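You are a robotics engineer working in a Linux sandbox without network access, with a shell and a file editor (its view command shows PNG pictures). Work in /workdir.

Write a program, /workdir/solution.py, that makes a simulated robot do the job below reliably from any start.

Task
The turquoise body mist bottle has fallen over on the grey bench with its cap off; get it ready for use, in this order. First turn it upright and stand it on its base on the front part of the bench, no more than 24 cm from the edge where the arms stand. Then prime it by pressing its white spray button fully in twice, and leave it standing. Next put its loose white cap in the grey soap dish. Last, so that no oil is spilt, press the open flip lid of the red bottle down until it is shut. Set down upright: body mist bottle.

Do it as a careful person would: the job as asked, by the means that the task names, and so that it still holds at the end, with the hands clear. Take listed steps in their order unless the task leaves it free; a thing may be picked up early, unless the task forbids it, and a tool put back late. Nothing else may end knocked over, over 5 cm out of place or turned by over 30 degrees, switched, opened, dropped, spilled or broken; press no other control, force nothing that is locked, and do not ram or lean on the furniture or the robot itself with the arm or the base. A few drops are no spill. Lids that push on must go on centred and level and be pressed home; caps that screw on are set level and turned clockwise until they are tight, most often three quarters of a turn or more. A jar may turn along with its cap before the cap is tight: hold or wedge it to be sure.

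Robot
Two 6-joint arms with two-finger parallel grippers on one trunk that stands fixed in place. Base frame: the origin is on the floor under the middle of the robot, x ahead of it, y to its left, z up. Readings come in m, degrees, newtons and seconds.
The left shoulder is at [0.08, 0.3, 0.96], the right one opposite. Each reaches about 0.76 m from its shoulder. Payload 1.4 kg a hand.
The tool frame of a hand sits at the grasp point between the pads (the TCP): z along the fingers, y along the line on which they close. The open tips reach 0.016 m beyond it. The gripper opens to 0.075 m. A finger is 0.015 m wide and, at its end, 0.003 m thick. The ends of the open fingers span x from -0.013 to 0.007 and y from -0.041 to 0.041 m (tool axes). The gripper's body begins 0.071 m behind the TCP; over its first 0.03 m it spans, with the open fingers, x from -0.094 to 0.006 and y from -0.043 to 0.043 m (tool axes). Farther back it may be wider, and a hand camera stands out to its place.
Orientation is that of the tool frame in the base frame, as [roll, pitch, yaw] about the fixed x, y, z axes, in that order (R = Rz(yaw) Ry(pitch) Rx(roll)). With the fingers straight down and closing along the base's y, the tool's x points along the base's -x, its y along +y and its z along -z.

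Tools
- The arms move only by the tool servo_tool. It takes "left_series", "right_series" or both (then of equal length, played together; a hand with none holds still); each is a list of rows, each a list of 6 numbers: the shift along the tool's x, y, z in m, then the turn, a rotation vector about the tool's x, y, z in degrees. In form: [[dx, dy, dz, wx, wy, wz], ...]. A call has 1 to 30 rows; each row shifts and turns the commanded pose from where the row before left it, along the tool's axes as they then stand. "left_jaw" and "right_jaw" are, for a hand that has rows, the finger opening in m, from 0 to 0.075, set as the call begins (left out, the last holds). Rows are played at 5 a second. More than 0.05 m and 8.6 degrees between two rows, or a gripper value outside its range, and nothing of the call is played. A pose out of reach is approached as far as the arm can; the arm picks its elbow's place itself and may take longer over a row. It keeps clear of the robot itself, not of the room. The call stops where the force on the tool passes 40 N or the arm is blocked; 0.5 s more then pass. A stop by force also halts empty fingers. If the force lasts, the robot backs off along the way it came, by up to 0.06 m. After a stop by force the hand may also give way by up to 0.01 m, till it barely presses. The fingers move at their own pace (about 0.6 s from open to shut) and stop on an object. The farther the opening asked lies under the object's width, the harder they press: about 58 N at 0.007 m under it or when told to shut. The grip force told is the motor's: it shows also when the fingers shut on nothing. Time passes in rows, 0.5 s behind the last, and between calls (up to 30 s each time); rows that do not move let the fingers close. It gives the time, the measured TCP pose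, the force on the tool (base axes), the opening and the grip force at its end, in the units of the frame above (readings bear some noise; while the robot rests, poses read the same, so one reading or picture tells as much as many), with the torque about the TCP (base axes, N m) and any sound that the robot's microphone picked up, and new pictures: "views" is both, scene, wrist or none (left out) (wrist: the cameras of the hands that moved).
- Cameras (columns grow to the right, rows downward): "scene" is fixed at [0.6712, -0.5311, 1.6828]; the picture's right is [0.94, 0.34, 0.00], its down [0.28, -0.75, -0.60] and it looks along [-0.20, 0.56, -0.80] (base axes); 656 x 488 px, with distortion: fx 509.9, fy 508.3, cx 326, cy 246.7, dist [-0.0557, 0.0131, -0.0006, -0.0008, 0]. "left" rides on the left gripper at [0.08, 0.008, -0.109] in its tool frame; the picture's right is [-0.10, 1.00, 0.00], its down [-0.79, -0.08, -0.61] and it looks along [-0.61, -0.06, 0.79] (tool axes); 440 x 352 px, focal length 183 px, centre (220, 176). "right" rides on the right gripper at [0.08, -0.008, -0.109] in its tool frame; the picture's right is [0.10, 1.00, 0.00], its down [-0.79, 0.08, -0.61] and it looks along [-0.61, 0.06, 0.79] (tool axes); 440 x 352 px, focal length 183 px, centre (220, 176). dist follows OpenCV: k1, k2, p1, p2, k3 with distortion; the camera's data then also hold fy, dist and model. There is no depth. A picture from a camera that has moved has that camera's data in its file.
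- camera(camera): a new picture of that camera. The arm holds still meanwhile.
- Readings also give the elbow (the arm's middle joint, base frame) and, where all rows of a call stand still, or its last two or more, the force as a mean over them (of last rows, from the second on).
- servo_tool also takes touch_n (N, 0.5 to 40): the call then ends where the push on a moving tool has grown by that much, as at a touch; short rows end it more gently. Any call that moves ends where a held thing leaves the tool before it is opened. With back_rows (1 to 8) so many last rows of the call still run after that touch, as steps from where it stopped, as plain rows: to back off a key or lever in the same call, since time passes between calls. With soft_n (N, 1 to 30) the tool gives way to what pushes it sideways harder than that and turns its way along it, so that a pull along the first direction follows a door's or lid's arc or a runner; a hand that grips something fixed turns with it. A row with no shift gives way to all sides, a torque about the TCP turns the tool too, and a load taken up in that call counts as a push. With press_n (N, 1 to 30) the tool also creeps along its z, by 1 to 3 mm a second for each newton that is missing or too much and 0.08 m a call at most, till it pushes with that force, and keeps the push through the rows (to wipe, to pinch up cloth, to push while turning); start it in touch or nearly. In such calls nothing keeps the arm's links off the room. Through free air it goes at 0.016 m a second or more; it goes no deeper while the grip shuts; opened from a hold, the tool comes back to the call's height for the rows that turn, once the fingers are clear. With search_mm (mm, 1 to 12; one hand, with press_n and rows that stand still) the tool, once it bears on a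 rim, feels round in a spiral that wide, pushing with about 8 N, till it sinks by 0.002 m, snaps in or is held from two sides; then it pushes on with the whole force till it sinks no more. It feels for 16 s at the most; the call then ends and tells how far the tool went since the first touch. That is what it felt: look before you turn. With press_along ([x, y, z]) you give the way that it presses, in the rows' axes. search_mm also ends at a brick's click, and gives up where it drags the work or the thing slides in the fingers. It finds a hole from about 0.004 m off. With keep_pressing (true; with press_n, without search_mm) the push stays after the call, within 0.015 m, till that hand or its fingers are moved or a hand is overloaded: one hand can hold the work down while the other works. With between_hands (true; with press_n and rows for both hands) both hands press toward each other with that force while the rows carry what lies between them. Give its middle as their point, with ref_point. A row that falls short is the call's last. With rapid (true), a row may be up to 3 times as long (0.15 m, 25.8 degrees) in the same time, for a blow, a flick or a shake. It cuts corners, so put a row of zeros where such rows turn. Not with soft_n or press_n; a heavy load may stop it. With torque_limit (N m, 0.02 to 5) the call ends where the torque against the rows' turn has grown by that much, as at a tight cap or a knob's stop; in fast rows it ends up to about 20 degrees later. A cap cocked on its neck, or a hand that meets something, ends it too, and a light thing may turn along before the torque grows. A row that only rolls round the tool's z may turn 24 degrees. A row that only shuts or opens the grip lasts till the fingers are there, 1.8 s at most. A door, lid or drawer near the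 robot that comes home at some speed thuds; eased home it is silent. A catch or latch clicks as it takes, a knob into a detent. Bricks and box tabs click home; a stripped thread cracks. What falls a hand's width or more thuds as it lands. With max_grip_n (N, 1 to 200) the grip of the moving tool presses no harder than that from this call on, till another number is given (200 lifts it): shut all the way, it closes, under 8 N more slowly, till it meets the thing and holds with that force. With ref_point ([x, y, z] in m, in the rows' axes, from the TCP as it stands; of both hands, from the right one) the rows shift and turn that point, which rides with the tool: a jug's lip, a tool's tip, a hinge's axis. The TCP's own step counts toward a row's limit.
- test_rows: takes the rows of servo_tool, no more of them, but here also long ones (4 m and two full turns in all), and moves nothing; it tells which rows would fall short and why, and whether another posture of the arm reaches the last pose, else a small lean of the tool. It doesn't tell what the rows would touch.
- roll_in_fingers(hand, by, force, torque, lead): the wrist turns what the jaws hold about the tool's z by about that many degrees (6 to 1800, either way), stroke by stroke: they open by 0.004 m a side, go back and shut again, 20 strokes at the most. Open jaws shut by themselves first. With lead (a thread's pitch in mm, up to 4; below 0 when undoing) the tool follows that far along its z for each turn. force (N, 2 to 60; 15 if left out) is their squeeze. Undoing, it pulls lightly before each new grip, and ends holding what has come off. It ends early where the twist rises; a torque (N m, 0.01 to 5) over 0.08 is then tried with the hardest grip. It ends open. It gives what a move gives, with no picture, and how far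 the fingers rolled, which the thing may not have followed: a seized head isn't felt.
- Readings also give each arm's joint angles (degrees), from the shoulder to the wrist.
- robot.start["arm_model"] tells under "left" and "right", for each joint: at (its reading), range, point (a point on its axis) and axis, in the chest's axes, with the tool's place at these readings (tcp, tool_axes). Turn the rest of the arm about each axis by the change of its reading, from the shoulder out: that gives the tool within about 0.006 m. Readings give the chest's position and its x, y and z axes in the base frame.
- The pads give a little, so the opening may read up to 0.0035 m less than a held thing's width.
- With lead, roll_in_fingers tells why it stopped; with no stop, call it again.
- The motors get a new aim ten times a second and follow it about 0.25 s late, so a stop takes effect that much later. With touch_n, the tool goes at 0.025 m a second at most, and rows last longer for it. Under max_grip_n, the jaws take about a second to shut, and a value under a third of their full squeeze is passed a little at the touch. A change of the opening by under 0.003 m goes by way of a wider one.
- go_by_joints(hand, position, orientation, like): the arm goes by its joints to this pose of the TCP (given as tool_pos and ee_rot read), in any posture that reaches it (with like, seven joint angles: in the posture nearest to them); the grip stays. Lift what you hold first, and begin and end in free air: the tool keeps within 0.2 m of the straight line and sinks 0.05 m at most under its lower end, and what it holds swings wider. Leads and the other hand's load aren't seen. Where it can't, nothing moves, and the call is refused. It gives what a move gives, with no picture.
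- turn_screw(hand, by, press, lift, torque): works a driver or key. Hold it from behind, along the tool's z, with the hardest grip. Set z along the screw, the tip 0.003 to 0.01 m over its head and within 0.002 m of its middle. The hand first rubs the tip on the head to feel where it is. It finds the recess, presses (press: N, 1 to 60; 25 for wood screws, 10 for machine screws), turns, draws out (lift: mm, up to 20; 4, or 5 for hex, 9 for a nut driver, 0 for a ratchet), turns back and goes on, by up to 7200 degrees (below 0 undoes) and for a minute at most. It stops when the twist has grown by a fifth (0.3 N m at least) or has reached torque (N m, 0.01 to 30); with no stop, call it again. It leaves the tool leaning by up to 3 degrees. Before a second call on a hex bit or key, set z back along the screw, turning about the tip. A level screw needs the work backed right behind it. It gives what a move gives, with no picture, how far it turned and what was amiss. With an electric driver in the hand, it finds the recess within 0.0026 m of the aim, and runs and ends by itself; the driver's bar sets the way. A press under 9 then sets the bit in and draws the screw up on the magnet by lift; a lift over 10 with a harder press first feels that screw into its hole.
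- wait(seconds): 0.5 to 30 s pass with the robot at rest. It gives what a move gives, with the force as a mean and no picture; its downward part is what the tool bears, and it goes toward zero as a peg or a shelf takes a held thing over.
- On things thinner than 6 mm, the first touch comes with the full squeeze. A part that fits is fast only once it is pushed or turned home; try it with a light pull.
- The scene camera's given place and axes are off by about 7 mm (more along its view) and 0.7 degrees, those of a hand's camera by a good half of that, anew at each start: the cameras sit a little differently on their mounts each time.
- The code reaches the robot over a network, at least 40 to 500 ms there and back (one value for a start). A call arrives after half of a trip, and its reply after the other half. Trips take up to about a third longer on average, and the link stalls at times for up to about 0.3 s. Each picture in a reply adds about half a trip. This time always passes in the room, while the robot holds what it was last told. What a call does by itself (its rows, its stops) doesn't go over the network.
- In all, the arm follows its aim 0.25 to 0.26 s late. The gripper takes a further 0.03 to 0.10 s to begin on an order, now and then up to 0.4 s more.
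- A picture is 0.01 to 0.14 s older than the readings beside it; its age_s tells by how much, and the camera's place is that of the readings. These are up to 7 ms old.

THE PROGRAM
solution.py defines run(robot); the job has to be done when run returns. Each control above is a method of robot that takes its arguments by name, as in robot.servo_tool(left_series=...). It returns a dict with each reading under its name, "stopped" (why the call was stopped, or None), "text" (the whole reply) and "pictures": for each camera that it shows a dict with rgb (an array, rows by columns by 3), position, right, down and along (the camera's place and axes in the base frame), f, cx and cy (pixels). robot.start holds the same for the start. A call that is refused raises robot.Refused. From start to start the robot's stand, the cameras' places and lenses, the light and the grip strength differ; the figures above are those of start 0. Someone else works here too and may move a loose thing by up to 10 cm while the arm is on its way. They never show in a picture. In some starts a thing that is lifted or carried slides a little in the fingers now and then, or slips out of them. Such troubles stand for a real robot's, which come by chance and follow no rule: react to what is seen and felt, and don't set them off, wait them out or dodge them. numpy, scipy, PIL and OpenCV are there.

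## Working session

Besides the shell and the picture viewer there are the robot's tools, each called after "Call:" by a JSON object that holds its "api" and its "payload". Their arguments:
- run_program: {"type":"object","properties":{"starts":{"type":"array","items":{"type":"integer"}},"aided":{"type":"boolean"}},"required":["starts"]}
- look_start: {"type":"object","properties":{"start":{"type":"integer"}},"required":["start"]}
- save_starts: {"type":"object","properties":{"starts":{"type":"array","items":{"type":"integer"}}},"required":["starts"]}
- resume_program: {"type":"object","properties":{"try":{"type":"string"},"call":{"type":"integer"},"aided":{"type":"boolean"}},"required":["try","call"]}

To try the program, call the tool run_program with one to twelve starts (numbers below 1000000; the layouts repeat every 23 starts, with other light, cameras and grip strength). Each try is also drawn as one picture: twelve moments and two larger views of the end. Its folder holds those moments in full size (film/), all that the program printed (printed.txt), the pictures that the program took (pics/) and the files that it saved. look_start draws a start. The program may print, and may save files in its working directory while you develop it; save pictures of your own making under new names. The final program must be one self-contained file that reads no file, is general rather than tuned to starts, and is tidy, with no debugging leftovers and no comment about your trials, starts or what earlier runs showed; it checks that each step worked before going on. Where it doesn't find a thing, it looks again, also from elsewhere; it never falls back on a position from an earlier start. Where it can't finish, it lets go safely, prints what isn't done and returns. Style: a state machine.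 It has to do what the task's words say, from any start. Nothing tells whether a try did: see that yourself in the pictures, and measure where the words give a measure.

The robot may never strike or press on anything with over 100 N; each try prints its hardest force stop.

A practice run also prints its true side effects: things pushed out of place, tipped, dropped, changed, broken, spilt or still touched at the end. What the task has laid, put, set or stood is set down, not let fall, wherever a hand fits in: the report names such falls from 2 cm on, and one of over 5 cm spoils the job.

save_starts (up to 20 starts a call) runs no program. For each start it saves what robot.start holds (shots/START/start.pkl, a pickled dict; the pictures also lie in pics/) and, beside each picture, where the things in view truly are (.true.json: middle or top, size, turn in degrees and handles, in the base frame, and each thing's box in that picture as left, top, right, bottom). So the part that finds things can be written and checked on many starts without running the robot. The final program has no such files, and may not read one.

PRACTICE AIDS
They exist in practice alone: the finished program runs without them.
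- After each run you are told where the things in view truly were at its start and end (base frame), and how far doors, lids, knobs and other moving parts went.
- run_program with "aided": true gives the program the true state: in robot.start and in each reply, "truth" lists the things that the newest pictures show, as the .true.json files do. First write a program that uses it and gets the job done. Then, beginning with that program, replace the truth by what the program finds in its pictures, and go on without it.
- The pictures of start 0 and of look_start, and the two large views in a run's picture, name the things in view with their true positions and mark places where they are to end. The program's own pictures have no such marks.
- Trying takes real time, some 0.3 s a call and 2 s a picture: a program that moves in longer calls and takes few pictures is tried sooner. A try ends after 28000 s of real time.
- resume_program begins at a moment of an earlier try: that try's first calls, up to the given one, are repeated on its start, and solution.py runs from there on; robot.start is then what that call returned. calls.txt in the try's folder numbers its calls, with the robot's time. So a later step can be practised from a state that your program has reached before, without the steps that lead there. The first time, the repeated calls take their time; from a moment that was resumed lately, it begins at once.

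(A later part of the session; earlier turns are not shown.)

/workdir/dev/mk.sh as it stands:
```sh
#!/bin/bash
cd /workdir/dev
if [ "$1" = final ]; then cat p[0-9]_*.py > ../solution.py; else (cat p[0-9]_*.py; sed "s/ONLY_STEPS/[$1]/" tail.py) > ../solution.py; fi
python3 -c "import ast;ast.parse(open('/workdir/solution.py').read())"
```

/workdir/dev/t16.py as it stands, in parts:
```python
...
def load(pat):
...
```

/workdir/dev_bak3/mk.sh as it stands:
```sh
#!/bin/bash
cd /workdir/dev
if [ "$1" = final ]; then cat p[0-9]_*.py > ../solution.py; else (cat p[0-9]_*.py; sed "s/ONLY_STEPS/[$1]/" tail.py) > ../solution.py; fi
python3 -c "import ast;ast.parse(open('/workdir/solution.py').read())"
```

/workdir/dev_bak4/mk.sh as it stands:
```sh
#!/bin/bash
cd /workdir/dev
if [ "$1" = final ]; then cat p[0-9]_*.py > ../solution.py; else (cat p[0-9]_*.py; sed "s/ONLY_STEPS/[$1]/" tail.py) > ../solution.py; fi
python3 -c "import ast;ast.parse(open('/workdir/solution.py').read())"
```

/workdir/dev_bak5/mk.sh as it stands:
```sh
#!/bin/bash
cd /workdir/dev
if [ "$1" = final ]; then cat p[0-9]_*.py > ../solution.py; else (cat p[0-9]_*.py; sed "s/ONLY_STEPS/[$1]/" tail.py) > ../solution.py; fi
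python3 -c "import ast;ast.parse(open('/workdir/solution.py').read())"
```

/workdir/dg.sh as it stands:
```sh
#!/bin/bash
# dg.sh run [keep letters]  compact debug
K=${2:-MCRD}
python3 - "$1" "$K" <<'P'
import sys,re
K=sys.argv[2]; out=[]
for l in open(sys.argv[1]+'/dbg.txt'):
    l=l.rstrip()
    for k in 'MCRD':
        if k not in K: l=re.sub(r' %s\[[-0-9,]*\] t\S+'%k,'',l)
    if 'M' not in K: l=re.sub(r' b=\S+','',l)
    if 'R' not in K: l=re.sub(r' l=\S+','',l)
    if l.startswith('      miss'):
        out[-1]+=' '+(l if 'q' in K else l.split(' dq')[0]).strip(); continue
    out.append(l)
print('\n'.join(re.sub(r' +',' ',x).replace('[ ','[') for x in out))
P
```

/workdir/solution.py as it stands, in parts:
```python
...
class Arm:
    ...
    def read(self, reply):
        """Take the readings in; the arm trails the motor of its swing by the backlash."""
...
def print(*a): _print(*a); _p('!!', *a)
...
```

Call:
{"api": "run_program", "payload": {"starts": [79,80,81,82,83,84,85,86,87,88,89,90], "aided": true}}

```text
start 79: the program ran to its end; ended at 271 s after 107 calls; force stops 0; side effects: none; picture: runs/040_start79/film.png
truly, at the start (base frame, m): body mist bottle middle [0.599, 0.23, 0.872], turned -90.0 degrees; bench front top [0.648, 0.0, 0.85], turned -180.0 degrees; body mist spray button middle [0.506, 0.23, 0.872], slid to -0.0 (shut 0.0, open 0.005); spray cap middle [0.62, -0.11, 0.874], turned -180.0 degrees; soap dish middle [0.72, -0.2, 0.862], turned -180.0 degrees; hair oil flip lid middle [0.72, 0.003, 1.031], turned to 60.0 degrees (shut 0.0, open 150.0); soap sliver middle [0.72, -0.2, 0.863], turned -174.0 degrees; hair oil bottle middle [0.72, -0.01, 0.932], turned 0.0 degrees
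truly, at the end (base frame, m): body mist bottle middle [0.581, 0.331, 0.931], turned 21.0 degrees; bench front top [0.648, 0.0, 0.85], turned -180.0 degrees; body mist spray button middle [0.581, 0.331, 1.024], slid to -0.0 (shut 0.0, open 0.005); spray cap middle [0.727, -0.196, 0.89], turned 180.0 degrees; soap dish middle [0.72, -0.2, 0.862], turned 180.0 degrees; hair oil flip lid middle [0.72, -0.01, 1.02], turned to -0.0 degrees (shut 0.0, open 150.0); soap sliver middle [0.724, -0.199, 0.863], turned -174.0 degrees
truly, parts that move: body mist spray button slides from 0 (shut) to 5 (open) mm: -0 at the start, -0 to 5 on the way, -0 at the end; hair oil flip lid turns from 0 (shut) to 150 (open) degrees: 60 at the start, -0 to 60 on the way, -0 at the end; top bench drawer slides from 0 (shut) to 475 (open) mm: -0 at the start, -0 to -0 on the way, -0 at the end; second bench drawer slides from 0 (shut) to 475 (open) mm: 0 at the start, 0 to 0 on the way, 0 at the end; conditioner pump slides from 0 (shut) to 14 (open) mm: -0 at the start, -0 to -0 on the way, -0 at the end; left bench cupboard door turns from 0 (shut) to 108 (open) degrees: 0 at the start, 0 to 0 on the way, 0 at the end
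The job is done.

start 80: the program ran to its end; ended at 241 s after 107 calls; force stops 0; side effects: none; picture: runs/040_start80/film.png
truly, at the start (base frame, m): body mist bottle middle [0.549, 0.23, 0.872], turned -90.0 degrees; bench front top [0.598, 0.0, 0.85], turned -180.0 degrees; body mist spray button middle [0.456, 0.23, 0.872], slid to -0.0 (shut 0.0, open 0.005); spray cap middle [0.57, -0.11, 0.874], turned -180.0 degrees; soap dish middle [0.67, -0.2, 0.862], turned -180.0 degrees; hair oil flip lid middle [0.67, 0.003, 1.031], turned to 60.0 degrees (shut 0.0, open 150.0); soap sliver middle [0.67, -0.2, 0.863], turned -174.0 degrees; hair oil bottle middle [0.67, -0.01, 0.932], turned 0.0 degrees; top bench drawer middle [0.727, 0.502, 0.729], slid to -0.0 (shut 0.0, open 0.475)
truly, at the end (base frame, m): body mist bottle middle [0.538, 0.278, 0.931], turned 139.0 degrees; bench front top [0.598, 0.0, 0.85], turned -180.0 degrees; body mist spray button middle [0.538, 0.278, 1.024], slid to -0.0 (shut 0.0, open 0.005); spray cap middle [0.68, -0.201, 0.89], turned 169.0 degrees; soap dish middle [0.67, -0.2, 0.862], turned 180.0 degrees; hair oil flip lid middle [0.67, -0.01, 1.02], turned to -0.0 degrees (shut 0.0, open 150.0); soap sliver middle [0.674, -0.199, 0.863], turned -174.0 degrees
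truly, parts that move: body mist spray button slides from 0 (shut) to 5 (open) mm: -0 at the start, -0 to 5 on the way, -0 at the end; hair oil flip lid turns from 0 (shut) to 150 (open) degrees: 60 at the start, -0 to 60 on the way, -0 at the end; top bench drawer slides from 0 (shut) to 475 (open) mm: -0 at the start, -0 to -0 on the way, -0 at the end; second bench drawer slides from 0 (shut) to 475 (open) mm: 0 at the start, 0 to 0 on the way, 0 at the end; conditioner pump slides from 0 (shut) to 14 (open) mm: -0 at the start, -0 to -0 on the way, -0 at the end; left bench cupboard door turns from 0 (shut) to 108 (open) degrees: 0 at the start, 0 to 0 on the way, 0 at the end
The job is done.

start 81: the program ran to its end; ended at 258 s after 106 calls; force stops 0; side effects: none; picture: runs/040_start81/film.png
truly, at the start (base frame, m): body mist bottle middle [0.549, 0.18, 0.872], turned -90.0 degrees; bench front top [0.598, -0.05, 0.85], turned -180.0 degrees; body mist spray button middle [0.456, 0.18, 0.872], slid to -0.0 (shut 0.0, open 0.005); spray cap middle [0.57, -0.16, 0.874], turned -180.0 degrees; soap dish middle [0.67, -0.25, 0.862], turned -180.0 degrees; hair oil flip lid middle [0.67, -0.047, 1.031], turned to 60.0 degrees (shut 0.0, open 150.0); soap sliver middle [0.67, -0.25, 0.863], turned -174.0 degrees; hair oil bottle middle [0.67, -0.06, 0.932], turned 0.0 degrees; top bench drawer middle [0.727, 0.452, 0.729], slid to -0.0 (shut 0.0, open 0.475); rolled towel middle [0.619, -0.385, 0.513], turned -87.0 degrees
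truly, at the end (base frame, m): body mist bottle middle [0.54, 0.275, 0.931], turned 10.0 degrees; bench front top [0.598, -0.05, 0.85], turned -180.0 degrees; body mist spray button middle [0.54, 0.275, 1.024], slid to -0.0 (shut 0.0, open 0.005); spray cap middle [0.674, -0.247, 0.89], turned 170.0 degrees; soap dish middle [0.67, -0.25, 0.862], turned 180.0 degrees; hair oil flip lid middle [0.67, -0.06, 1.02], turned to -0.0 degrees (shut 0.0, open 150.0); soap sliver middle [0.674, -0.25, 0.863], turned -174.0 degrees; hair oil bottle middle [0.67, -0.06, 0.932], turned 0.0 degrees
truly, parts that move: body mist spray button slides from 0 (shut) to 5 (open) mm: -0 at the start, -0 to 5 on the way, -0 at the end; hair oil flip lid turns from 0 (shut) to 150 (open) degrees: 60 at the start, -0 to 60 on the way, -0 at the end; top bench drawer slides from 0 (shut) to 475 (open) mm: -0 at the start, -0 to -0 on the way, -0 at the end; second bench drawer slides from 0 (shut) to 475 (open) mm: 0 at the start, 0 to 0 on the way, 0 at the end; conditioner pump slides from 0 (shut) to 14 (open) mm: -0 at the start, -0 to -0 on the way, -0 at the end; left bench cupboard door turns from 0 (shut) to 108 (open) degrees: 0 at the start, 0 to 0 on the way, 0 at the end
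The job is done.

start 82: the program ran to its end; ended at 226 s after 105 calls; force stops 0; side effects: none; picture: runs/040_start82/film.png
truly, at the start (base frame, m): body mist bottle middle [0.599, 0.23, 0.872], turned -90.0 degrees; bench front top [0.648, 0.0, 0.85], turned -180.0 degrees; body mist spray button middle [0.506, 0.23, 0.872], slid to -0.0 (shut 0.0, open 0.005); spray cap middle [0.62, -0.11, 0.874], turned -180.0 degrees; soap dish middle [0.72, -0.2, 0.862], turned -180.0 degrees; hair oil flip lid middle [0.72, 0.003, 1.031], turned to 60.0 degrees (shut 0.0, open 150.0); soap sliver middle [0.72, -0.2, 0.863], turned -174.0 degrees; hair oil bottle middle [0.72, -0.01, 0.932], turned 0.0 degrees
truly, at the end (base frame, m): body mist bottle middle [0.593, 0.322, 0.931], turned 151.0 degrees; bench front top [0.648, 0.0, 0.85], turned -180.0 degrees; body mist spray button middle [0.593, 0.322, 1.024], slid to -0.0 (shut 0.0, open 0.005); spray cap middle [0.728, -0.191, 0.889], turned 178.0 degrees; soap dish middle [0.72, -0.2, 0.862], turned -180.0 degrees; hair oil flip lid middle [0.72, -0.01, 1.02], turned to -0.0 degrees (shut 0.0, open 150.0); soap sliver middle [0.723, -0.199, 0.863], turned -174.0 degrees
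truly, parts that move: body mist spray button slides from 0 (shut) to 5 (open) mm: -0 at the start, -0 to 5 on the way, -0 at the end; hair oil flip lid turns from 0 (shut) to 150 (open) degrees: 60 at the start, -0 to 60 on the way, -0 at the end; top bench drawer slides from 0 (shut) to 475 (open) mm: -0 at the start, -0 to -0 on the way, -0 at the end; second bench drawer slides from 0 (shut) to 475 (open) mm: 0 at the start, 0 to 0 on the way, 0 at the end; conditioner pump slides from 0 (shut) to 14 (open) mm: -0 at the start, -0 to -0 on the way, -0 at the end
The job is done.

start 83: the program ran to its end; ended at 238 s after 105 calls; force stops 0; side effects: none; picture: runs/040_start83/film.png
truly, at the start (base frame, m): body mist bottle middle [0.549, 0.23, 0.872], turned -90.0 degrees; bench front top [0.598, 0.0, 0.85], turned -180.0 degrees; body mist spray button middle [0.456, 0.23, 0.872], slid to -0.0 (shut 0.0, open 0.005); spray cap middle [0.57, -0.11, 0.874], turned -180.0 degrees; soap dish middle [0.67, -0.2, 0.862], turned -180.0 degrees; hair oil flip lid middle [0.67, 0.003, 1.031], turned to 60.0 degrees (shut 0.0, open 150.0); soap sliver middle [0.67, -0.2, 0.863], turned -174.0 degrees; hair oil bottle middle [0.67, -0.01, 0.932], turned 0.0 degrees; top bench drawer middle [0.727, 0.502, 0.729], slid to -0.0 (shut 0.0, open 0.475)
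truly, at the end (base frame, m): body mist bottle middle [0.537, 0.271, 0.931], turned 11.0 degrees; bench front top [0.598, 0.0, 0.85], turned -180.0 degrees; body mist spray button middle [0.537, 0.271, 1.024], slid to -0.0 (shut 0.0, open 0.005); spray cap middle [0.674, -0.197, 0.89], turned 171.0 degrees; soap dish middle [0.67, -0.2, 0.862], turned 180.0 degrees; hair oil flip lid middle [0.67, -0.01, 1.02], turned to -0.0 degrees (shut 0.0, open 150.0); soap sliver middle [0.673, -0.2, 0.863], turned -174.0 degrees
truly, parts that move: body mist spray button slides from 0 (shut) to 5 (open) mm: -0 at the start, -0 to 5 on the way, -0 at the end; hair oil flip lid turns from 0 (shut) to 150 (open) degrees: 60 at the start, -0 to 60 on the way, -0 at the end; top bench drawer slides from 0 (shut) to 475 (open) mm: -0 at the start, -0 to -0 on the way, -0 at the end; second bench drawer slides from 0 (shut) to 475 (open) mm: 0 at the start, 0 to 0 on the way, 0 at the end; conditioner pump slides from 0 (shut) to 14 (open) mm: -0 at the start, -0 to -0 on the way, -0 at the end; left bench cupboard door turns from 0 (shut) to 108 (open) degrees: 0 at the start, 0 to 0 on the way, 0 at the end
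The job is done.

start 84: the program ran to its end; ended at 274 s after 109 calls; force stops 0; side effects: none; picture: runs/040_start84/film.png
truly, at the start (base frame, m): body mist bottle middle [0.549, 0.18, 0.872], turned -90.0 degrees; bench front top [0.598, -0.05, 0.85], turned -180.0 degrees; body mist spray button middle [0.456, 0.18, 0.872], slid to -0.0 (shut 0.0, open 0.005); spray cap middle [0.57, -0.16, 0.874], turned -180.0 degrees; soap dish middle [0.67, -0.25, 0.862], turned -180.0 degrees; hair oil flip lid middle [0.67, -0.047, 1.031], turned to 60.0 degrees (shut 0.0, open 150.0); soap sliver middle [0.67, -0.25, 0.863], turned -174.0 degrees; hair oil bottle middle [0.67, -0.06, 0.932], turned 0.0 degrees; top bench drawer middle [0.727, 0.452, 0.729], slid to -0.0 (shut 0.0, open 0.475); rolled towel middle [0.619, -0.385, 0.513], turned -87.0 degrees
truly, at the end (base frame, m): body mist bottle middle [0.543, 0.268, 0.931], turned 12.0 degrees; bench front top [0.598, -0.05, 0.85], turned -180.0 degrees; body mist spray button middle [0.543, 0.268, 1.024], slid to -0.0 (shut 0.0, open 0.005); spray cap middle [0.672, -0.248, 0.89], turned 170.0 degrees; soap dish middle [0.67, -0.25, 0.862], turned 180.0 degrees; hair oil flip lid middle [0.67, -0.06, 1.02], turned to -0.0 degrees (shut 0.0, open 150.0); soap sliver middle [0.672, -0.25, 0.863], turned -174.0 degrees; hair oil bottle middle [0.67, -0.06, 0.932], turned 0.0 degrees
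truly, parts that move: body mist spray button slides from 0 (shut) to 5 (open) mm: -0 at the start, -0 to 5 on the way, -0 at the end; hair oil flip lid turns from 0 (shut) to 150 (open) degrees: 60 at the start, -0 to 60 on the way, -0 at the end; top bench drawer slides from 0 (shut) to 475 (open) mm: -0 at the start, -0 to -0 on the way, -0 at the end; second bench drawer slides from 0 (shut) to 475 (open) mm: 0 at the start, 0 to 0 on the way, 0 at the end; conditioner pump slides from 0 (shut) to 14 (open) mm: -0 at the start, -0 to -0 on the way, -0 at the end; left bench cupboard door turns from 0 (shut) to 108 (open) degrees: 0 at the start, 0 to 0 on the way, 0 at the end
The job is done.

start 85: the program ran to its end; ended at 235 s after 106 calls; force stops 0; side effects: none; picture: runs/040_start85/film.png
truly, at the start (base frame, m): body mist bottle middle [0.599, 0.23, 0.872], turned -90.0 degrees; bench front top [0.648, 0.0, 0.85], turned -180.0 degrees; body mist spray button middle [0.506, 0.23, 0.872], slid to -0.0 (shut 0.0, open 0.005); spray cap middle [0.62, -0.11, 0.874], turned -180.0 degrees; soap dish middle [0.72, -0.2, 0.862], turned -180.0 degrees; hair oil flip lid middle [0.72, 0.003, 1.031], turned to 60.0 degrees (shut 0.0, open 150.0); soap sliver middle [0.72, -0.2, 0.863], turned -174.0 degrees; hair oil bottle middle [0.72, -0.01, 0.932], turned 0.0 degrees
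truly, at the end (base frame, m): body mist bottle middle [0.588, 0.337, 0.931], turned 20.0 degrees; bench front top [0.648, 0.0, 0.85], turned -180.0 degrees; body mist spray button middle [0.588, 0.337, 1.024], slid to -0.0 (shut 0.0, open 0.005); spray cap middle [0.72, -0.196, 0.89], turned -172.0 degrees; soap dish middle [0.72, -0.2, 0.862], turned 180.0 degrees; hair oil flip lid middle [0.72, -0.01, 1.02], turned to -0.0 degrees (shut 0.0, open 150.0); soap sliver middle [0.721, -0.2, 0.863], turned -174.0 degrees
truly, parts that move: body mist spray button slides from 0 (shut) to 5 (open) mm: -0 at the start, -0 to 5 on the way, -0 at the end; hair oil flip lid turns from 0 (shut) to 150 (open) degrees: 60 at the start, -0 to 60 on the way, -0 at the end; top bench drawer slides from 0 (shut) to 475 (open) mm: -0 at the start, -0 to -0 on the way, -0 at the end; second bench drawer slides from 0 (shut) to 475 (open) mm: 0 at the start, 0 to 0 on the way, 0 at the end; conditioner pump slides from 0 (shut) to 14 (open) mm: -0 at the start, -0 to -0 on the way, -0 at the end; left bench cupboard door turns from 0 (shut) to 108 (open) degrees: 0 at the start, 0 to 0 on the way, 0 at the end
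The job is done.

start 86: the program ran to its end; ended at 251 s after 112 calls; force stops 0; side effects: none; picture: runs/040_start86/film.png
truly, at the start (base frame, m): body mist bottle middle [0.549, 0.23, 0.872], turned -90.0 degrees; bench front top [0.598, 0.0, 0.85], turned -180.0 degrees; body mist spray button middle [0.456, 0.23, 0.872], slid to -0.0 (shut 0.0, open 0.005); spray cap middle [0.57, -0.11, 0.874], turned -180.0 degrees; soap dish middle [0.67, -0.2, 0.862], turned -180.0 degrees; hair oil flip lid middle [0.67, 0.003, 1.031], turned to 60.0 degrees (shut 0.0, open 150.0); soap sliver middle [0.67, -0.2, 0.863], turned -174.0 degrees; hair oil bottle middle [0.67, -0.01, 0.932], turned 0.0 degrees; top bench drawer middle [0.727, 0.502, 0.729], slid to -0.0 (shut 0.0, open 0.475)
truly, at the end (base frame, m): body mist bottle middle [0.541, 0.325, 0.931], turned 151.0 degrees; bench front top [0.598, 0.0, 0.85], turned -180.0 degrees; body mist spray button middle [0.541, 0.325, 1.024], slid to -0.0 (shut 0.0, open 0.005); spray cap middle [0.677, -0.194, 0.89], turned 178.0 degrees; soap dish middle [0.67, -0.2, 0.862], turned -180.0 degrees; hair oil flip lid middle [0.67, -0.01, 1.02], turned to -0.0 degrees (shut 0.0, open 150.0); soap sliver middle [0.676, -0.199, 0.863], turned -175.0 degrees
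truly, parts that move: body mist spray button slides from 0 (shut) to 5 (open) mm: -0 at the start, -0 to 5 on the way, -0 at the end; hair oil flip lid turns from 0 (shut) to 150 (open) degrees: 60 at the start, -0 to 60 on the way, -0 at the end; top bench drawer slides from 0 (shut) to 475 (open) mm: -0 at the start, -0 to -0 on the way, -0 at the end; second bench drawer slides from 0 (shut) to 475 (open) mm: 0 at the start, 0 to 0 on the way, 0 at the end; conditioner pump slides from 0 (shut) to 14 (open) mm: -0 at the start, -0 to -0 on the way, -0 at the end
The job is done.

start 87: the program ran to its end; ended at 244 s after 106 calls; force stops 0; side effects: none; picture: runs/040_start87/film.png
truly, at the start (base frame, m): body mist bottle middle [0.549, 0.18, 0.872], turned -90.0 degrees; bench front top [0.598, -0.05, 0.85], turned -180.0 degrees; body mist spray button middle [0.456, 0.18, 0.872], slid to -0.0 (shut 0.0, open 0.005); spray cap middle [0.57, -0.16, 0.874], turned -180.0 degrees; soap dish middle [0.67, -0.25, 0.862], turned -180.0 degrees; hair oil flip lid middle [0.67, -0.047, 1.031], turned to 60.0 degrees (shut 0.0, open 150.0); soap sliver middle [0.67, -0.25, 0.863], turned -174.0 degrees; hair oil bottle middle [0.67, -0.06, 0.932], turned 0.0 degrees; top bench drawer middle [0.727, 0.452, 0.729], slid to -0.0 (shut 0.0, open 0.475); rolled towel middle [0.619, -0.385, 0.513], turned -87.0 degrees
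truly, at the end (base frame, m): body mist bottle middle [0.54, 0.272, 0.931], turned 11.0 degrees; bench front top [0.598, -0.05, 0.85], turned -180.0 degrees; body mist spray button middle [0.54, 0.272, 1.024], slid to -0.0 (shut 0.0, open 0.005); spray cap middle [0.677, -0.25, 0.89], turned 169.0 degrees; soap dish middle [0.67, -0.25, 0.862], turned -180.0 degrees; hair oil flip lid middle [0.67, -0.06, 1.02], turned to -0.0 degrees (shut 0.0, open 150.0); soap sliver middle [0.673, -0.25, 0.863], turned -174.0 degrees; hair oil bottle middle [0.67, -0.06, 0.932], turned 0.0 degrees
truly, parts that move: body mist spray button slides from 0 (shut) to 5 (open) mm: -0 at the start, -0 to 5 on the way, -0 at the end; hair oil flip lid turns from 0 (shut) to 150 (open) degrees: 60 at the start, -0 to 60 on the way, -0 at the end; top bench drawer slides from 0 (shut) to 475 (open) mm: -0 at the start, -0 to -0 on the way, -0 at the end; second bench drawer slides from 0 (shut) to 475 (open) mm: 0 at the start, 0 to 0 on the way, 0 at the end; conditioner pump slides from 0 (shut) to 14 (open) mm: -0 at the start, -0 to -0 on the way, -0 at the end; left bench cupboard door turns from 0 (shut) to 108 (open) degrees: 0 at the start, 0 to 0 on the way, 0 at the end
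The job is done.

start 88: the program ran to its end; ended at 285 s after 113 calls; force stops 0; side effects: none; picture: runs/040_start88/film.png
truly, at the start (base frame, m): body mist bottle middle [0.599, 0.23, 0.872], turned -90.0 degrees; bench front top [0.648, 0.0, 0.85], turned -180.0 degrees; body mist spray button middle [0.506, 0.23, 0.872], slid to -0.0 (shut 0.0, open 0.005); spray cap middle [0.62, -0.11, 0.874], turned -180.0 degrees; soap dish middle [0.72, -0.2, 0.862], turned -180.0 degrees; hair oil flip lid middle [0.72, 0.003, 1.031], turned to 60.0 degrees (shut 0.0, open 150.0); soap sliver middle [0.72, -0.2, 0.863], turned -174.0 degrees; hair oil bottle middle [0.72, -0.01, 0.932], turned 0.0 degrees
truly, at the end (base frame, m): body mist bottle middle [0.594, 0.269, 0.931], turned 35.0 degrees; bench front top [0.648, 0.0, 0.85], turned -180.0 degrees; body mist spray button middle [0.594, 0.269, 1.024], slid to -0.0 (shut 0.0, open 0.005); spray cap middle [0.726, -0.191, 0.889], turned 180.0 degrees; soap dish middle [0.72, -0.2, 0.862], turned -180.0 degrees; hair oil flip lid middle [0.72, -0.01, 1.02], turned to -0.0 degrees (shut 0.0, open 150.0); soap sliver middle [0.721, -0.2, 0.863], turned -174.0 degrees
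truly, parts that move: body mist spray button slides from 0 (shut) to 5 (open) mm: -0 at the start, -0 to 5 on the way, -0 at the end; hair oil flip lid turns from 0 (shut) to 150 (open) degrees: 60 at the start, -0 to 60 on the way, -0 at the end; top bench drawer slides from 0 (shut) to 475 (open) mm: -0 at the start, -0 to -0 on the way, -0 at the end; second bench drawer slides from 0 (shut) to 475 (open) mm: 0 at the start, 0 to 0 on the way, 0 at the end; conditioner pump slides from 0 (shut) to 14 (open) mm: -0 at the start, -0 to -0 on the way, -0 at the end
The job is done.

start 89: the program ran to its end; ended at 228 s after 106 calls; force stops 0; side effects: none; picture: runs/040_start89/film.png
truly, at the start (base frame, m): body mist bottle middle [0.549, 0.23, 0.872], turned -90.0 degrees; bench front top [0.598, 0.0, 0.85], turned -180.0 degrees; body mist spray button middle [0.456, 0.23, 0.872], slid to -0.0 (shut 0.0, open 0.005); spray cap middle [0.57, -0.11, 0.874], turned -180.0 degrees; soap dish middle [0.67, -0.2, 0.862], turned -180.0 degrees; hair oil flip lid middle [0.67, 0.003, 1.031], turned to 60.0 degrees (shut 0.0, open 150.0); soap sliver middle [0.67, -0.2, 0.863], turned -174.0 degrees; hair oil bottle middle [0.67, -0.01, 0.932], turned 0.0 degrees; top bench drawer middle [0.727, 0.502, 0.729], slid to -0.0 (shut 0.0, open 0.475)
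truly, at the end (base frame, m): body mist bottle middle [0.542, 0.326, 0.931], turned 151.0 degrees; bench front top [0.598, 0.0, 0.85], turned -180.0 degrees; body mist spray button middle [0.542, 0.326, 1.024], slid to -0.0 (shut 0.0, open 0.005); spray cap middle [0.678, -0.199, 0.89], turned 160.0 degrees; soap dish middle [0.67, -0.2, 0.862], turned 180.0 degrees; hair oil flip lid middle [0.67, -0.01, 1.02], turned to -0.0 degrees (shut 0.0, open 150.0); soap sliver middle [0.675, -0.199, 0.863], turned -174.0 degrees
truly, parts that move: body mist spray button slides from 0 (shut) to 5 (open) mm: -0 at the start, -0 to 5 on the way, -0 at the end; hair oil flip lid turns from 0 (shut) to 150 (open) degrees: 60 at the start, -0 to 60 on the way, -0 at the end; top bench drawer slides from 0 (shut) to 475 (open) mm: -0 at the start, -0 to -0 on the way, -0 at the end; second bench drawer slides from 0 (shut) to 475 (open) mm: 0 at the start, 0 to 0 on the way, 0 at the end; conditioner pump slides from 0 (shut) to 14 (open) mm: -0 at the start, -0 to -0 on the way, -0 at the end; left bench cupboard door turns from 0 (shut) to 108 (open) degrees: 0 at the start, 0 to 0 on the way, 0 at the end
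The job is done.

start 90: the program ran to its end; ended at 255 s after 108 calls; force stops 0; side effects: none; picture: runs/040_start90/film.png
truly, at the start (base frame, m): body mist bottle middle [0.549, 0.23, 0.872], turned -90.0 degrees; bench front top [0.598, 0.0, 0.85], turned -180.0 degrees; body mist spray button middle [0.456, 0.23, 0.872], slid to -0.0 (shut 0.0, open 0.005); spray cap middle [0.57, -0.11, 0.874], turned -180.0 degrees; soap dish middle [0.67, -0.2, 0.862], turned -180.0 degrees; hair oil flip lid middle [0.67, 0.003, 1.031], turned to 60.0 degrees (shut 0.0, open 150.0); soap sliver middle [0.67, -0.2, 0.863], turned -174.0 degrees; hair oil bottle middle [0.67, -0.01, 0.932], turned 0.0 degrees; top bench drawer middle [0.727, 0.502, 0.729], slid to -0.0 (shut 0.0, open 0.475)
truly, at the end (base frame, m): body mist bottle middle [0.54, 0.272, 0.931], turned 11.0 degrees; bench front top [0.598, 0.0, 0.85], turned -180.0 degrees; body mist spray button middle [0.54, 0.272, 1.024], slid to -0.0 (shut 0.0, open 0.005); spray cap middle [0.675, -0.203, 0.89], turned 170.0 degrees; soap dish middle [0.67, -0.2, 0.862], turned 180.0 degrees; hair oil flip lid middle [0.67, -0.01, 1.02], turned to -0.0 degrees (shut 0.0, open 150.0); soap sliver middle [0.674, -0.2, 0.863], turned -174.0 degrees
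truly, parts that move: body mist spray button slides from 0 (shut) to 5 (open) mm: -0 at the start, -0 to 5 on the way, -0 at the end; hair oil flip lid turns from 0 (shut) to 150 (open) degrees: 60 at the start, -0 to 60 on the way, -0 at the end; top bench drawer slides from 0 (shut) to 475 (open) mm: -0 at the start, -0 to -0 on the way, -0 at the end; second bench drawer slides from 0 (shut) to 475 (open) mm: 0 at the start, 0 to 0 on the way, 0 at the end; conditioner pump slides from 0 (shut) to 14 (open) mm: -0 at the start, -0 to -0 on the way, -0 at the end; left bench cupboard door turns from 0 (shut) to 108 (open) degrees: 0 at the start, 0 to 0 on the way, 0 at the end
The job is done.
```

```bash
cd /workdir; python3 sm.py 040; grep -h "^cpu" runs/040_*/dbg.txt | paste -s; cat dev/p0_head.py dev/p1_geo.py
```

```text
040_start79 body  rel t1->t0 d[2, 1, 0]; spray rel t1->t4 d[3, 1, 0] | cap-dish [7, 4, 28] | btn 0.7 3.0c 5.0 | 0.2 2.7c 5.0 | mt 1 | lid 60 60 60 59 48 44 37 25 -0c -0 -0 rt 0 | minsup 0.56
040_start80 body  rel t6->t0 d[8, 3, -2]; spray rel t2->t4 d[4, -2, 0] | cap-dish [10, -1, 28] | btn 0.9 2.8c 5.0 | 0.2 2.7c 5.0 | mt 1 | lid 60 60 51 42 36 16 -0c -0 -0 rt 0 | minsup 0.17
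040_start81 body  rel t1->t0 d[1, 1, 0]; spray rel t2->t4 d[0, 1, 0] | cap-dish [4, 3, 28] | btn -0.0 2.5c 5.0 | 0.6 2.3 4.8c 5.0 | mt 1 | lid 60 60 60 43 37 31 25 -0c -0 -0 rt 0 | minsup 0.55
040_start82 body  rel t2->t0 d[3, 2, -1]; spray rel t3->t10 d[4, 6, -2] | cap-dish [8, 9, 27] | btn 0.3 2.9c 5.0 | 0.2 2.9c 5.0 | mt 1 | lid 60 60 52 47 35 28 -0c -0 -0 rt 0 | minsup 0.47
040_start83 body  rel t4->t0 d[0, -6, -1]; spray rel t1->t4 d[0, 2, 0] | cap-dish [4, 3, 28] | btn 0.1 3.0c 5.0 | 0.6 2.7c 5.0 | mt 1 | lid 60 60 60 50^ 45 25^ 13^ -0c -0 -0 rt 1 | minsup 0.49
040_start84 body  rel t4->t0 d[6, -2, -1]; spray rel t0->t4 d[0, 1, 0] | cap-dish [2, 2, 28] | btn 1.0 2.7c 5.0 | 0.7 3.2c 5.0 | mt 2 | lid 60 60 59 55 48 41 30 17 -0c -0 -0 rt 0 | minsup 0.52
040_start85 body  rel t3->t0 d[2, 3, -1]; spray rel t1->t4 d[0, 2, 0] | cap-dish [0, 4, 28] | btn 0.0 3.0c 5.0 | -0.0 3.0c 5.0 | mt 4 | lid 60 60 60 55 48 41 17^^ -0c -0 -0 rt 2 | minsup 0.60
040_start86 body  rel t2->t0 d[0, 2, -1]; spray rel t2->t5 d[0, 3, 0] | cap-dish [7, 6, 28] | btn 0.0 2.1 4.5c 5.0 | 0.2 2.4c 5.0 | mt 0 | lid 60 60 55 46 42 29 18 -0c -0 -0 rt 0 | minsup 0.56
040_start87 body  rel t1->t0 d[1, 1, 0]; spray rel t1->t2 d[1, 0, -1] | cap-dish [7, 0, 28] | btn 0.6 2.5 3.8c 5.0 | -0.0 2.5 4.1c 5.0 | mt 1 | lid 60 60 42 39 32 26 -0c -0 -0 rt 0 | minsup 0.54
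040_start88 body  rel t2->t0 d[-2, -1, -1]; spray rel t1->t11 d[2, 5, -1] | cap-dish [6, 9, 27] | btn 0.6 3.2c 5.0 | 0.2 2.8c 5.0 | mt 2 | lid 58 58 56 52 43 37 27 12 -0c -0 -0 rt 0 | minsup 0.19
040_start89 body  rel t3->t0 d[4, 1, -1]; spray rel t4->t1 d[4, 0, -1] | cap-dish [8, 1, 28] | btn 0.9 2.6c 5.0 | 0.2 2.3 3.9c 5.0 | mt 1 | lid 60 60 52 43 34 8^^ -0c -0 -0 rt 2 | minsup 0.46
040_start90 body  rel t1->t0 d[2, 0, 0]; spray rel t1->t4 d[1, -3, 0] | cap-dish [5, -3, 28] | btn 0.1 2.5c 5.0 | 0.6 2.6c 5.0 | mt 1 | lid 60 60 60 59 47 40 38 20^ 7 -0c -0 -0 rt 1 | minsup 0.50
cpu 19.263263381	cpu 30.359654937	cpu 21.732098928	cpu 22.32967833	cpu 22.204175389	cpu 21.3613769	cpu 21.263968005	cpu 19.337702576	cpu 22.08288289	cpu 30.685317926	cpu 20.343844494	cpu 21.274645958
"""Stand the body mist bottle up, prime it, put its cap in the soap dish and shut the oil's lid.

The scene camera finds the things roughly. Each hand then places them against its own fingers by
fitting their outlines in its camera's picture. The arms are soft, so moves are planned in joint
space with the joints' friction allowed for, and pushes are made by leading the joints.
Lengths are in metres and angles in degrees, except for joint angles, which are in radians.
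"""
from collections import Counter, namedtuple
from copy import copy
from itertools import product, takewhile

import cv2
import numpy as np
from scipy.spatial.transform import Rotation

BENCH_Z = 0.85
UP = np.array([0.0, 0.0, 1.0])


# ---------------------------------------------------------------- geometry

class Pose(namedtuple("Pose", "p R")):
    """A place and a rotation matrix."""

    def at(self, points):
        """Points of this frame, seen from outside."""
        return np.asarray(points, float) @ self.R.T + self.p

    def local(self, points):
        """Outside points, seen from this frame."""
        return (np.asarray(points, float) - self.p) @ self.R

    def __matmul__(self, other):
        return Pose(self.at(other.p), self.R @ other.R)

    def inverse(self):
        return Pose(-self.p @ self.R, self.R.T)

    def shifted(self, by):
        return Pose(self.p + by, self.R)

    def toward(self, other, share):
        turn = rot(share * rotvec(other.R @ self.R.T))
        return Pose(self.p + share * (other.p - self.p), turn @ self.R)


ORIGIN = Pose(np.zeros(3), np.eye(3))


def norm(v):
    return float(np.linalg.norm(v))


def unit(v):
    v = np.asarray(v, float)
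    return v / np.maximum(np.linalg.norm(v, axis=-1, keepdims=True), 1e-12)


def rot(vector):
    return Rotation.from_rotvec(vector).as_matrix()


def rotvec(R):
    return Rotation.from_matrix(R).as_rotvec()


def turn_between(a, b):
    """The least rotation that takes direction a to direction b."""
    axis = np.cross(a, b)
    return rot(unit(axis) * np.arctan2(norm(axis), np.dot(a, b)))


def angle_between(a, b):
    return float(np.degrees(np.arctan2(norm(np.cross(a, b)), np.dot(a, b))))


def azimuth_of(v):
    return float(np.degrees(np.arctan2(v[1], v[0])))


def heading(azimuth):
    return np.array([np.cos(np.radians(azimuth)), np.sin(np.radians(azimuth)), 0.0])


def axes(azimuth, tilt=0.0, roll=0.0):
    """Axes whose z leans from straight up toward the azimuth, rolled about that z."""
    return Rotation.from_euler("ZYZ", [azimuth, tilt, roll], degrees=True).as_matrix()


def tool_axes(azimuth, tilt, roll=0.0):
    """Axes of a hand whose fingers lean from straight down toward the azimuth."""
    return axes(azimuth, 180.0 - tilt, roll)


def grid(*ranges):
    return np.array(list(product(*ranges)), float)


def span(half, step):
    count = int(round(half / step))
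    return np.arange(-count, count + 1) * step
```

View /workdir/runs/040_start88/film.png

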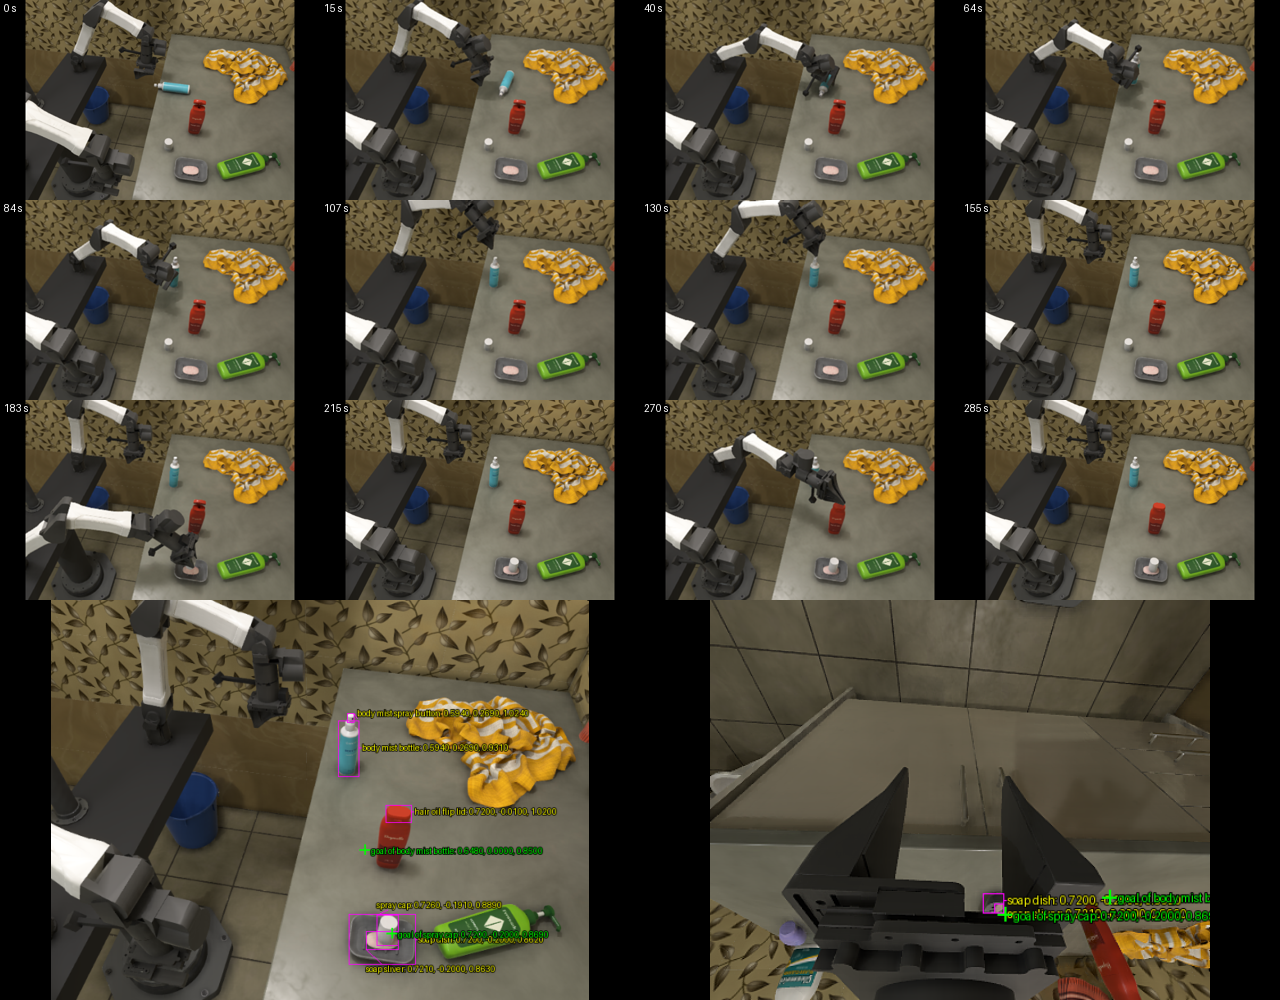

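```bash
cd /workdir; python3 - <<'P'
import pickle,glob
for d in ('runs/040_start88','runs/040_start81'):
    L,V,st,P=pickle.load(open(d+'/log.pkl','rb'))
    print([t for t in st['truth'] if 'bench' in t['name']][:1])
P
./dg.sh runs/040_start88 R | sed -n '/shut_lid/,$p' | cut -c1-140 | head -24; grep -h "sup0\.[12]" runs/040_*/dbg.txt | grep track; dev/mk.sh final; awk 'length>100' solution.py | wc -l; wc -l solution.py; python3 -m pyflakes solution.py 2>&1 | head
```

```text
[{'name': 'bench front', 'top': [0.648, 0.0, 0.85], 'size': [0.244, 1.52], 'yaw': -180.0}]
[{'name': 'bench front', 'top': [0.598, -0.05, 0.85], 'size': [0.244, 1.52], 'yaw': -180.0}]
 84 t225 shut_lid/approach/travel l n30 [548.4 184.7 1023.8] g6.1 | R[720,-10,932] t0 l=60.0
 85 t229 shut_lid/approach/travel l n15 [656.6 19.9 1085.4] g6.1 | R[720,-10,932] t0 l=60.0 miss [0.1 -0.2 0.9]
 track red bottle st2 sup0.68 seen0.65 p[725. -23. 875.] tilt2.4 az5 err[3.5 -10. 24.3]
 87 t233 shut_lid/close_in/glide l n8 [672.5 18.3 1107.2] g6.1 | R[720,-10,932] t0 l=60.0 miss [-0. -0.9 -1.2]
 88 t235 shut_lid/close_in/glide l n8 [694.8 7.2 1101.1] g6.1 | R[720,-10,932] t0 l=60.0 miss [-0.5 0.6 0.1]
 track red bottle st2 sup0.58 seen0.54 p[726. -26. 874.] tilt3.7 az5 err[3.6 -10.9 23.7]
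 90 t239 shut_lid/close_in/glide l n8 [717.7 -0.7 1094.6] g6.1 | R[720,-10,932] t0 l=60.0 miss [-0.6 -0.7 2. ]
 track red bottle st2 sup0.61 seen0.52 p[723. -20. 873.] tilt4.3 az2 err[-1.2 -6.6 22. ]
 opening 60 corner [711.9 0.1 1067. ]
 hinge [713.1 3.8 1035.4]
 92 t242 shut_lid/fold_lid/glide l n8 [710.2 -0.7 1082.4] g6.1 | R[720,-10,932] t0 l=57.9 miss [-0.1 0.4 -3.6]
 93 t245 shut_lid/fold_lid/settle l n12 [711.9 2.9 1085.2] g6.1 | R[720,-10,932] t0 l=57.9 miss [0.1 0.8 -0.8]
 94 t248 shut_lid/fold_lid/glide l n10 [712.4 2.4 1076.3] g6.1 | R[720,-10,932] t0 l=55.7 miss [0.6 0.3 0.3]
 95 t250 shut_lid/fold_lid/trace l n6 [710.7 -4.7 1073.9] g6.1 | R[720,-10,932] t0 l=52.0 miss [-0.1 1.2 2.9]
 hinge [711.7 2.8 1035.5]
 97 t253 shut_lid/fold_lid/trace l n6 [711.1 -10.7 1071.5] g6.1 | R[720,-10,932] t0 l=42.7 miss [0.1 0.5 2.4]
 hinge [712.2 2.8 1035.5]
 99 t256 shut_lid/fold_lid/trace l n6 [711. -14.7 1070.1] g6.1 | R[720,-10,932] t0 l=37.2 miss [-0.5 0.6 3.5]
 hinge [712.2 2.1 1035.6]
101 t258 shut_lid/fold_lid/trace l n6 [711.2 -20.3 1066.7] g6.1 | R[720,-10,932] t0 l=27.4 miss [-0.1 0.3 4.3]
 hinge [712.5 4. 1035.1]
103 t261 shut_lid/fold_lid/trace l n6 [711.5 -23.4 1061.2] g6.1 | R[720,-10,932] t0 l=12.2 miss [-0.4 0.1 3.9]
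 hinge [712.2 3.3 1035.5]
105 t264 shut_lid/fold_lid/trace l n6 [712.2 -25.9 1058.1] g6.1 click | R[720,-10,932] t0 l=-0.0 miss [0.2 0.9 5.5]
    track body mist bottle st1 sup0.17 seen0.91 p[659. 277. 874.] tilt84.7 az-179 err[-66.3 -22.1   9.5]
    track body mist bottle st1 sup0.19 seen0.84 p[681. 253. 891.] tilt83.5 az-178 err[-59.3 -26.2  28.5]
0
1861 solution.py
python3.13: No module named pyflakes
```

```bash
cd /workdir; python3 - <<'P'
import ast,re,collections
s=open('solution.py').read(); t=ast.parse(s)
names=[]
for n in ast.walk(t):
    if isinstance(n,(ast.FunctionDef,ast.ClassDef)): names.append(n.name)
for n in t.body:
    if isinstance(n,ast.Assign):
        names+= [x.id for tg in n.targets for x in ast.walk(tg) if isinstance(x,ast.Name)]
print('unused',[n for n in set(names) if len(re.findall(r'\b%s\b'%n,s))<2])
print(re.findall(r'truth|open\(|pickle|import .*',s))
P
md5sum solution.py; cp solution.py final_a.py
```

```text
unused ['run', '__matmul__']
['import Counter, namedtuple', 'import copy', 'import product, takewhile', 'import cv2', 'import numpy as np', 'import Rotation']
caec4efaac513987545e3e738dc15671  solution.py
```

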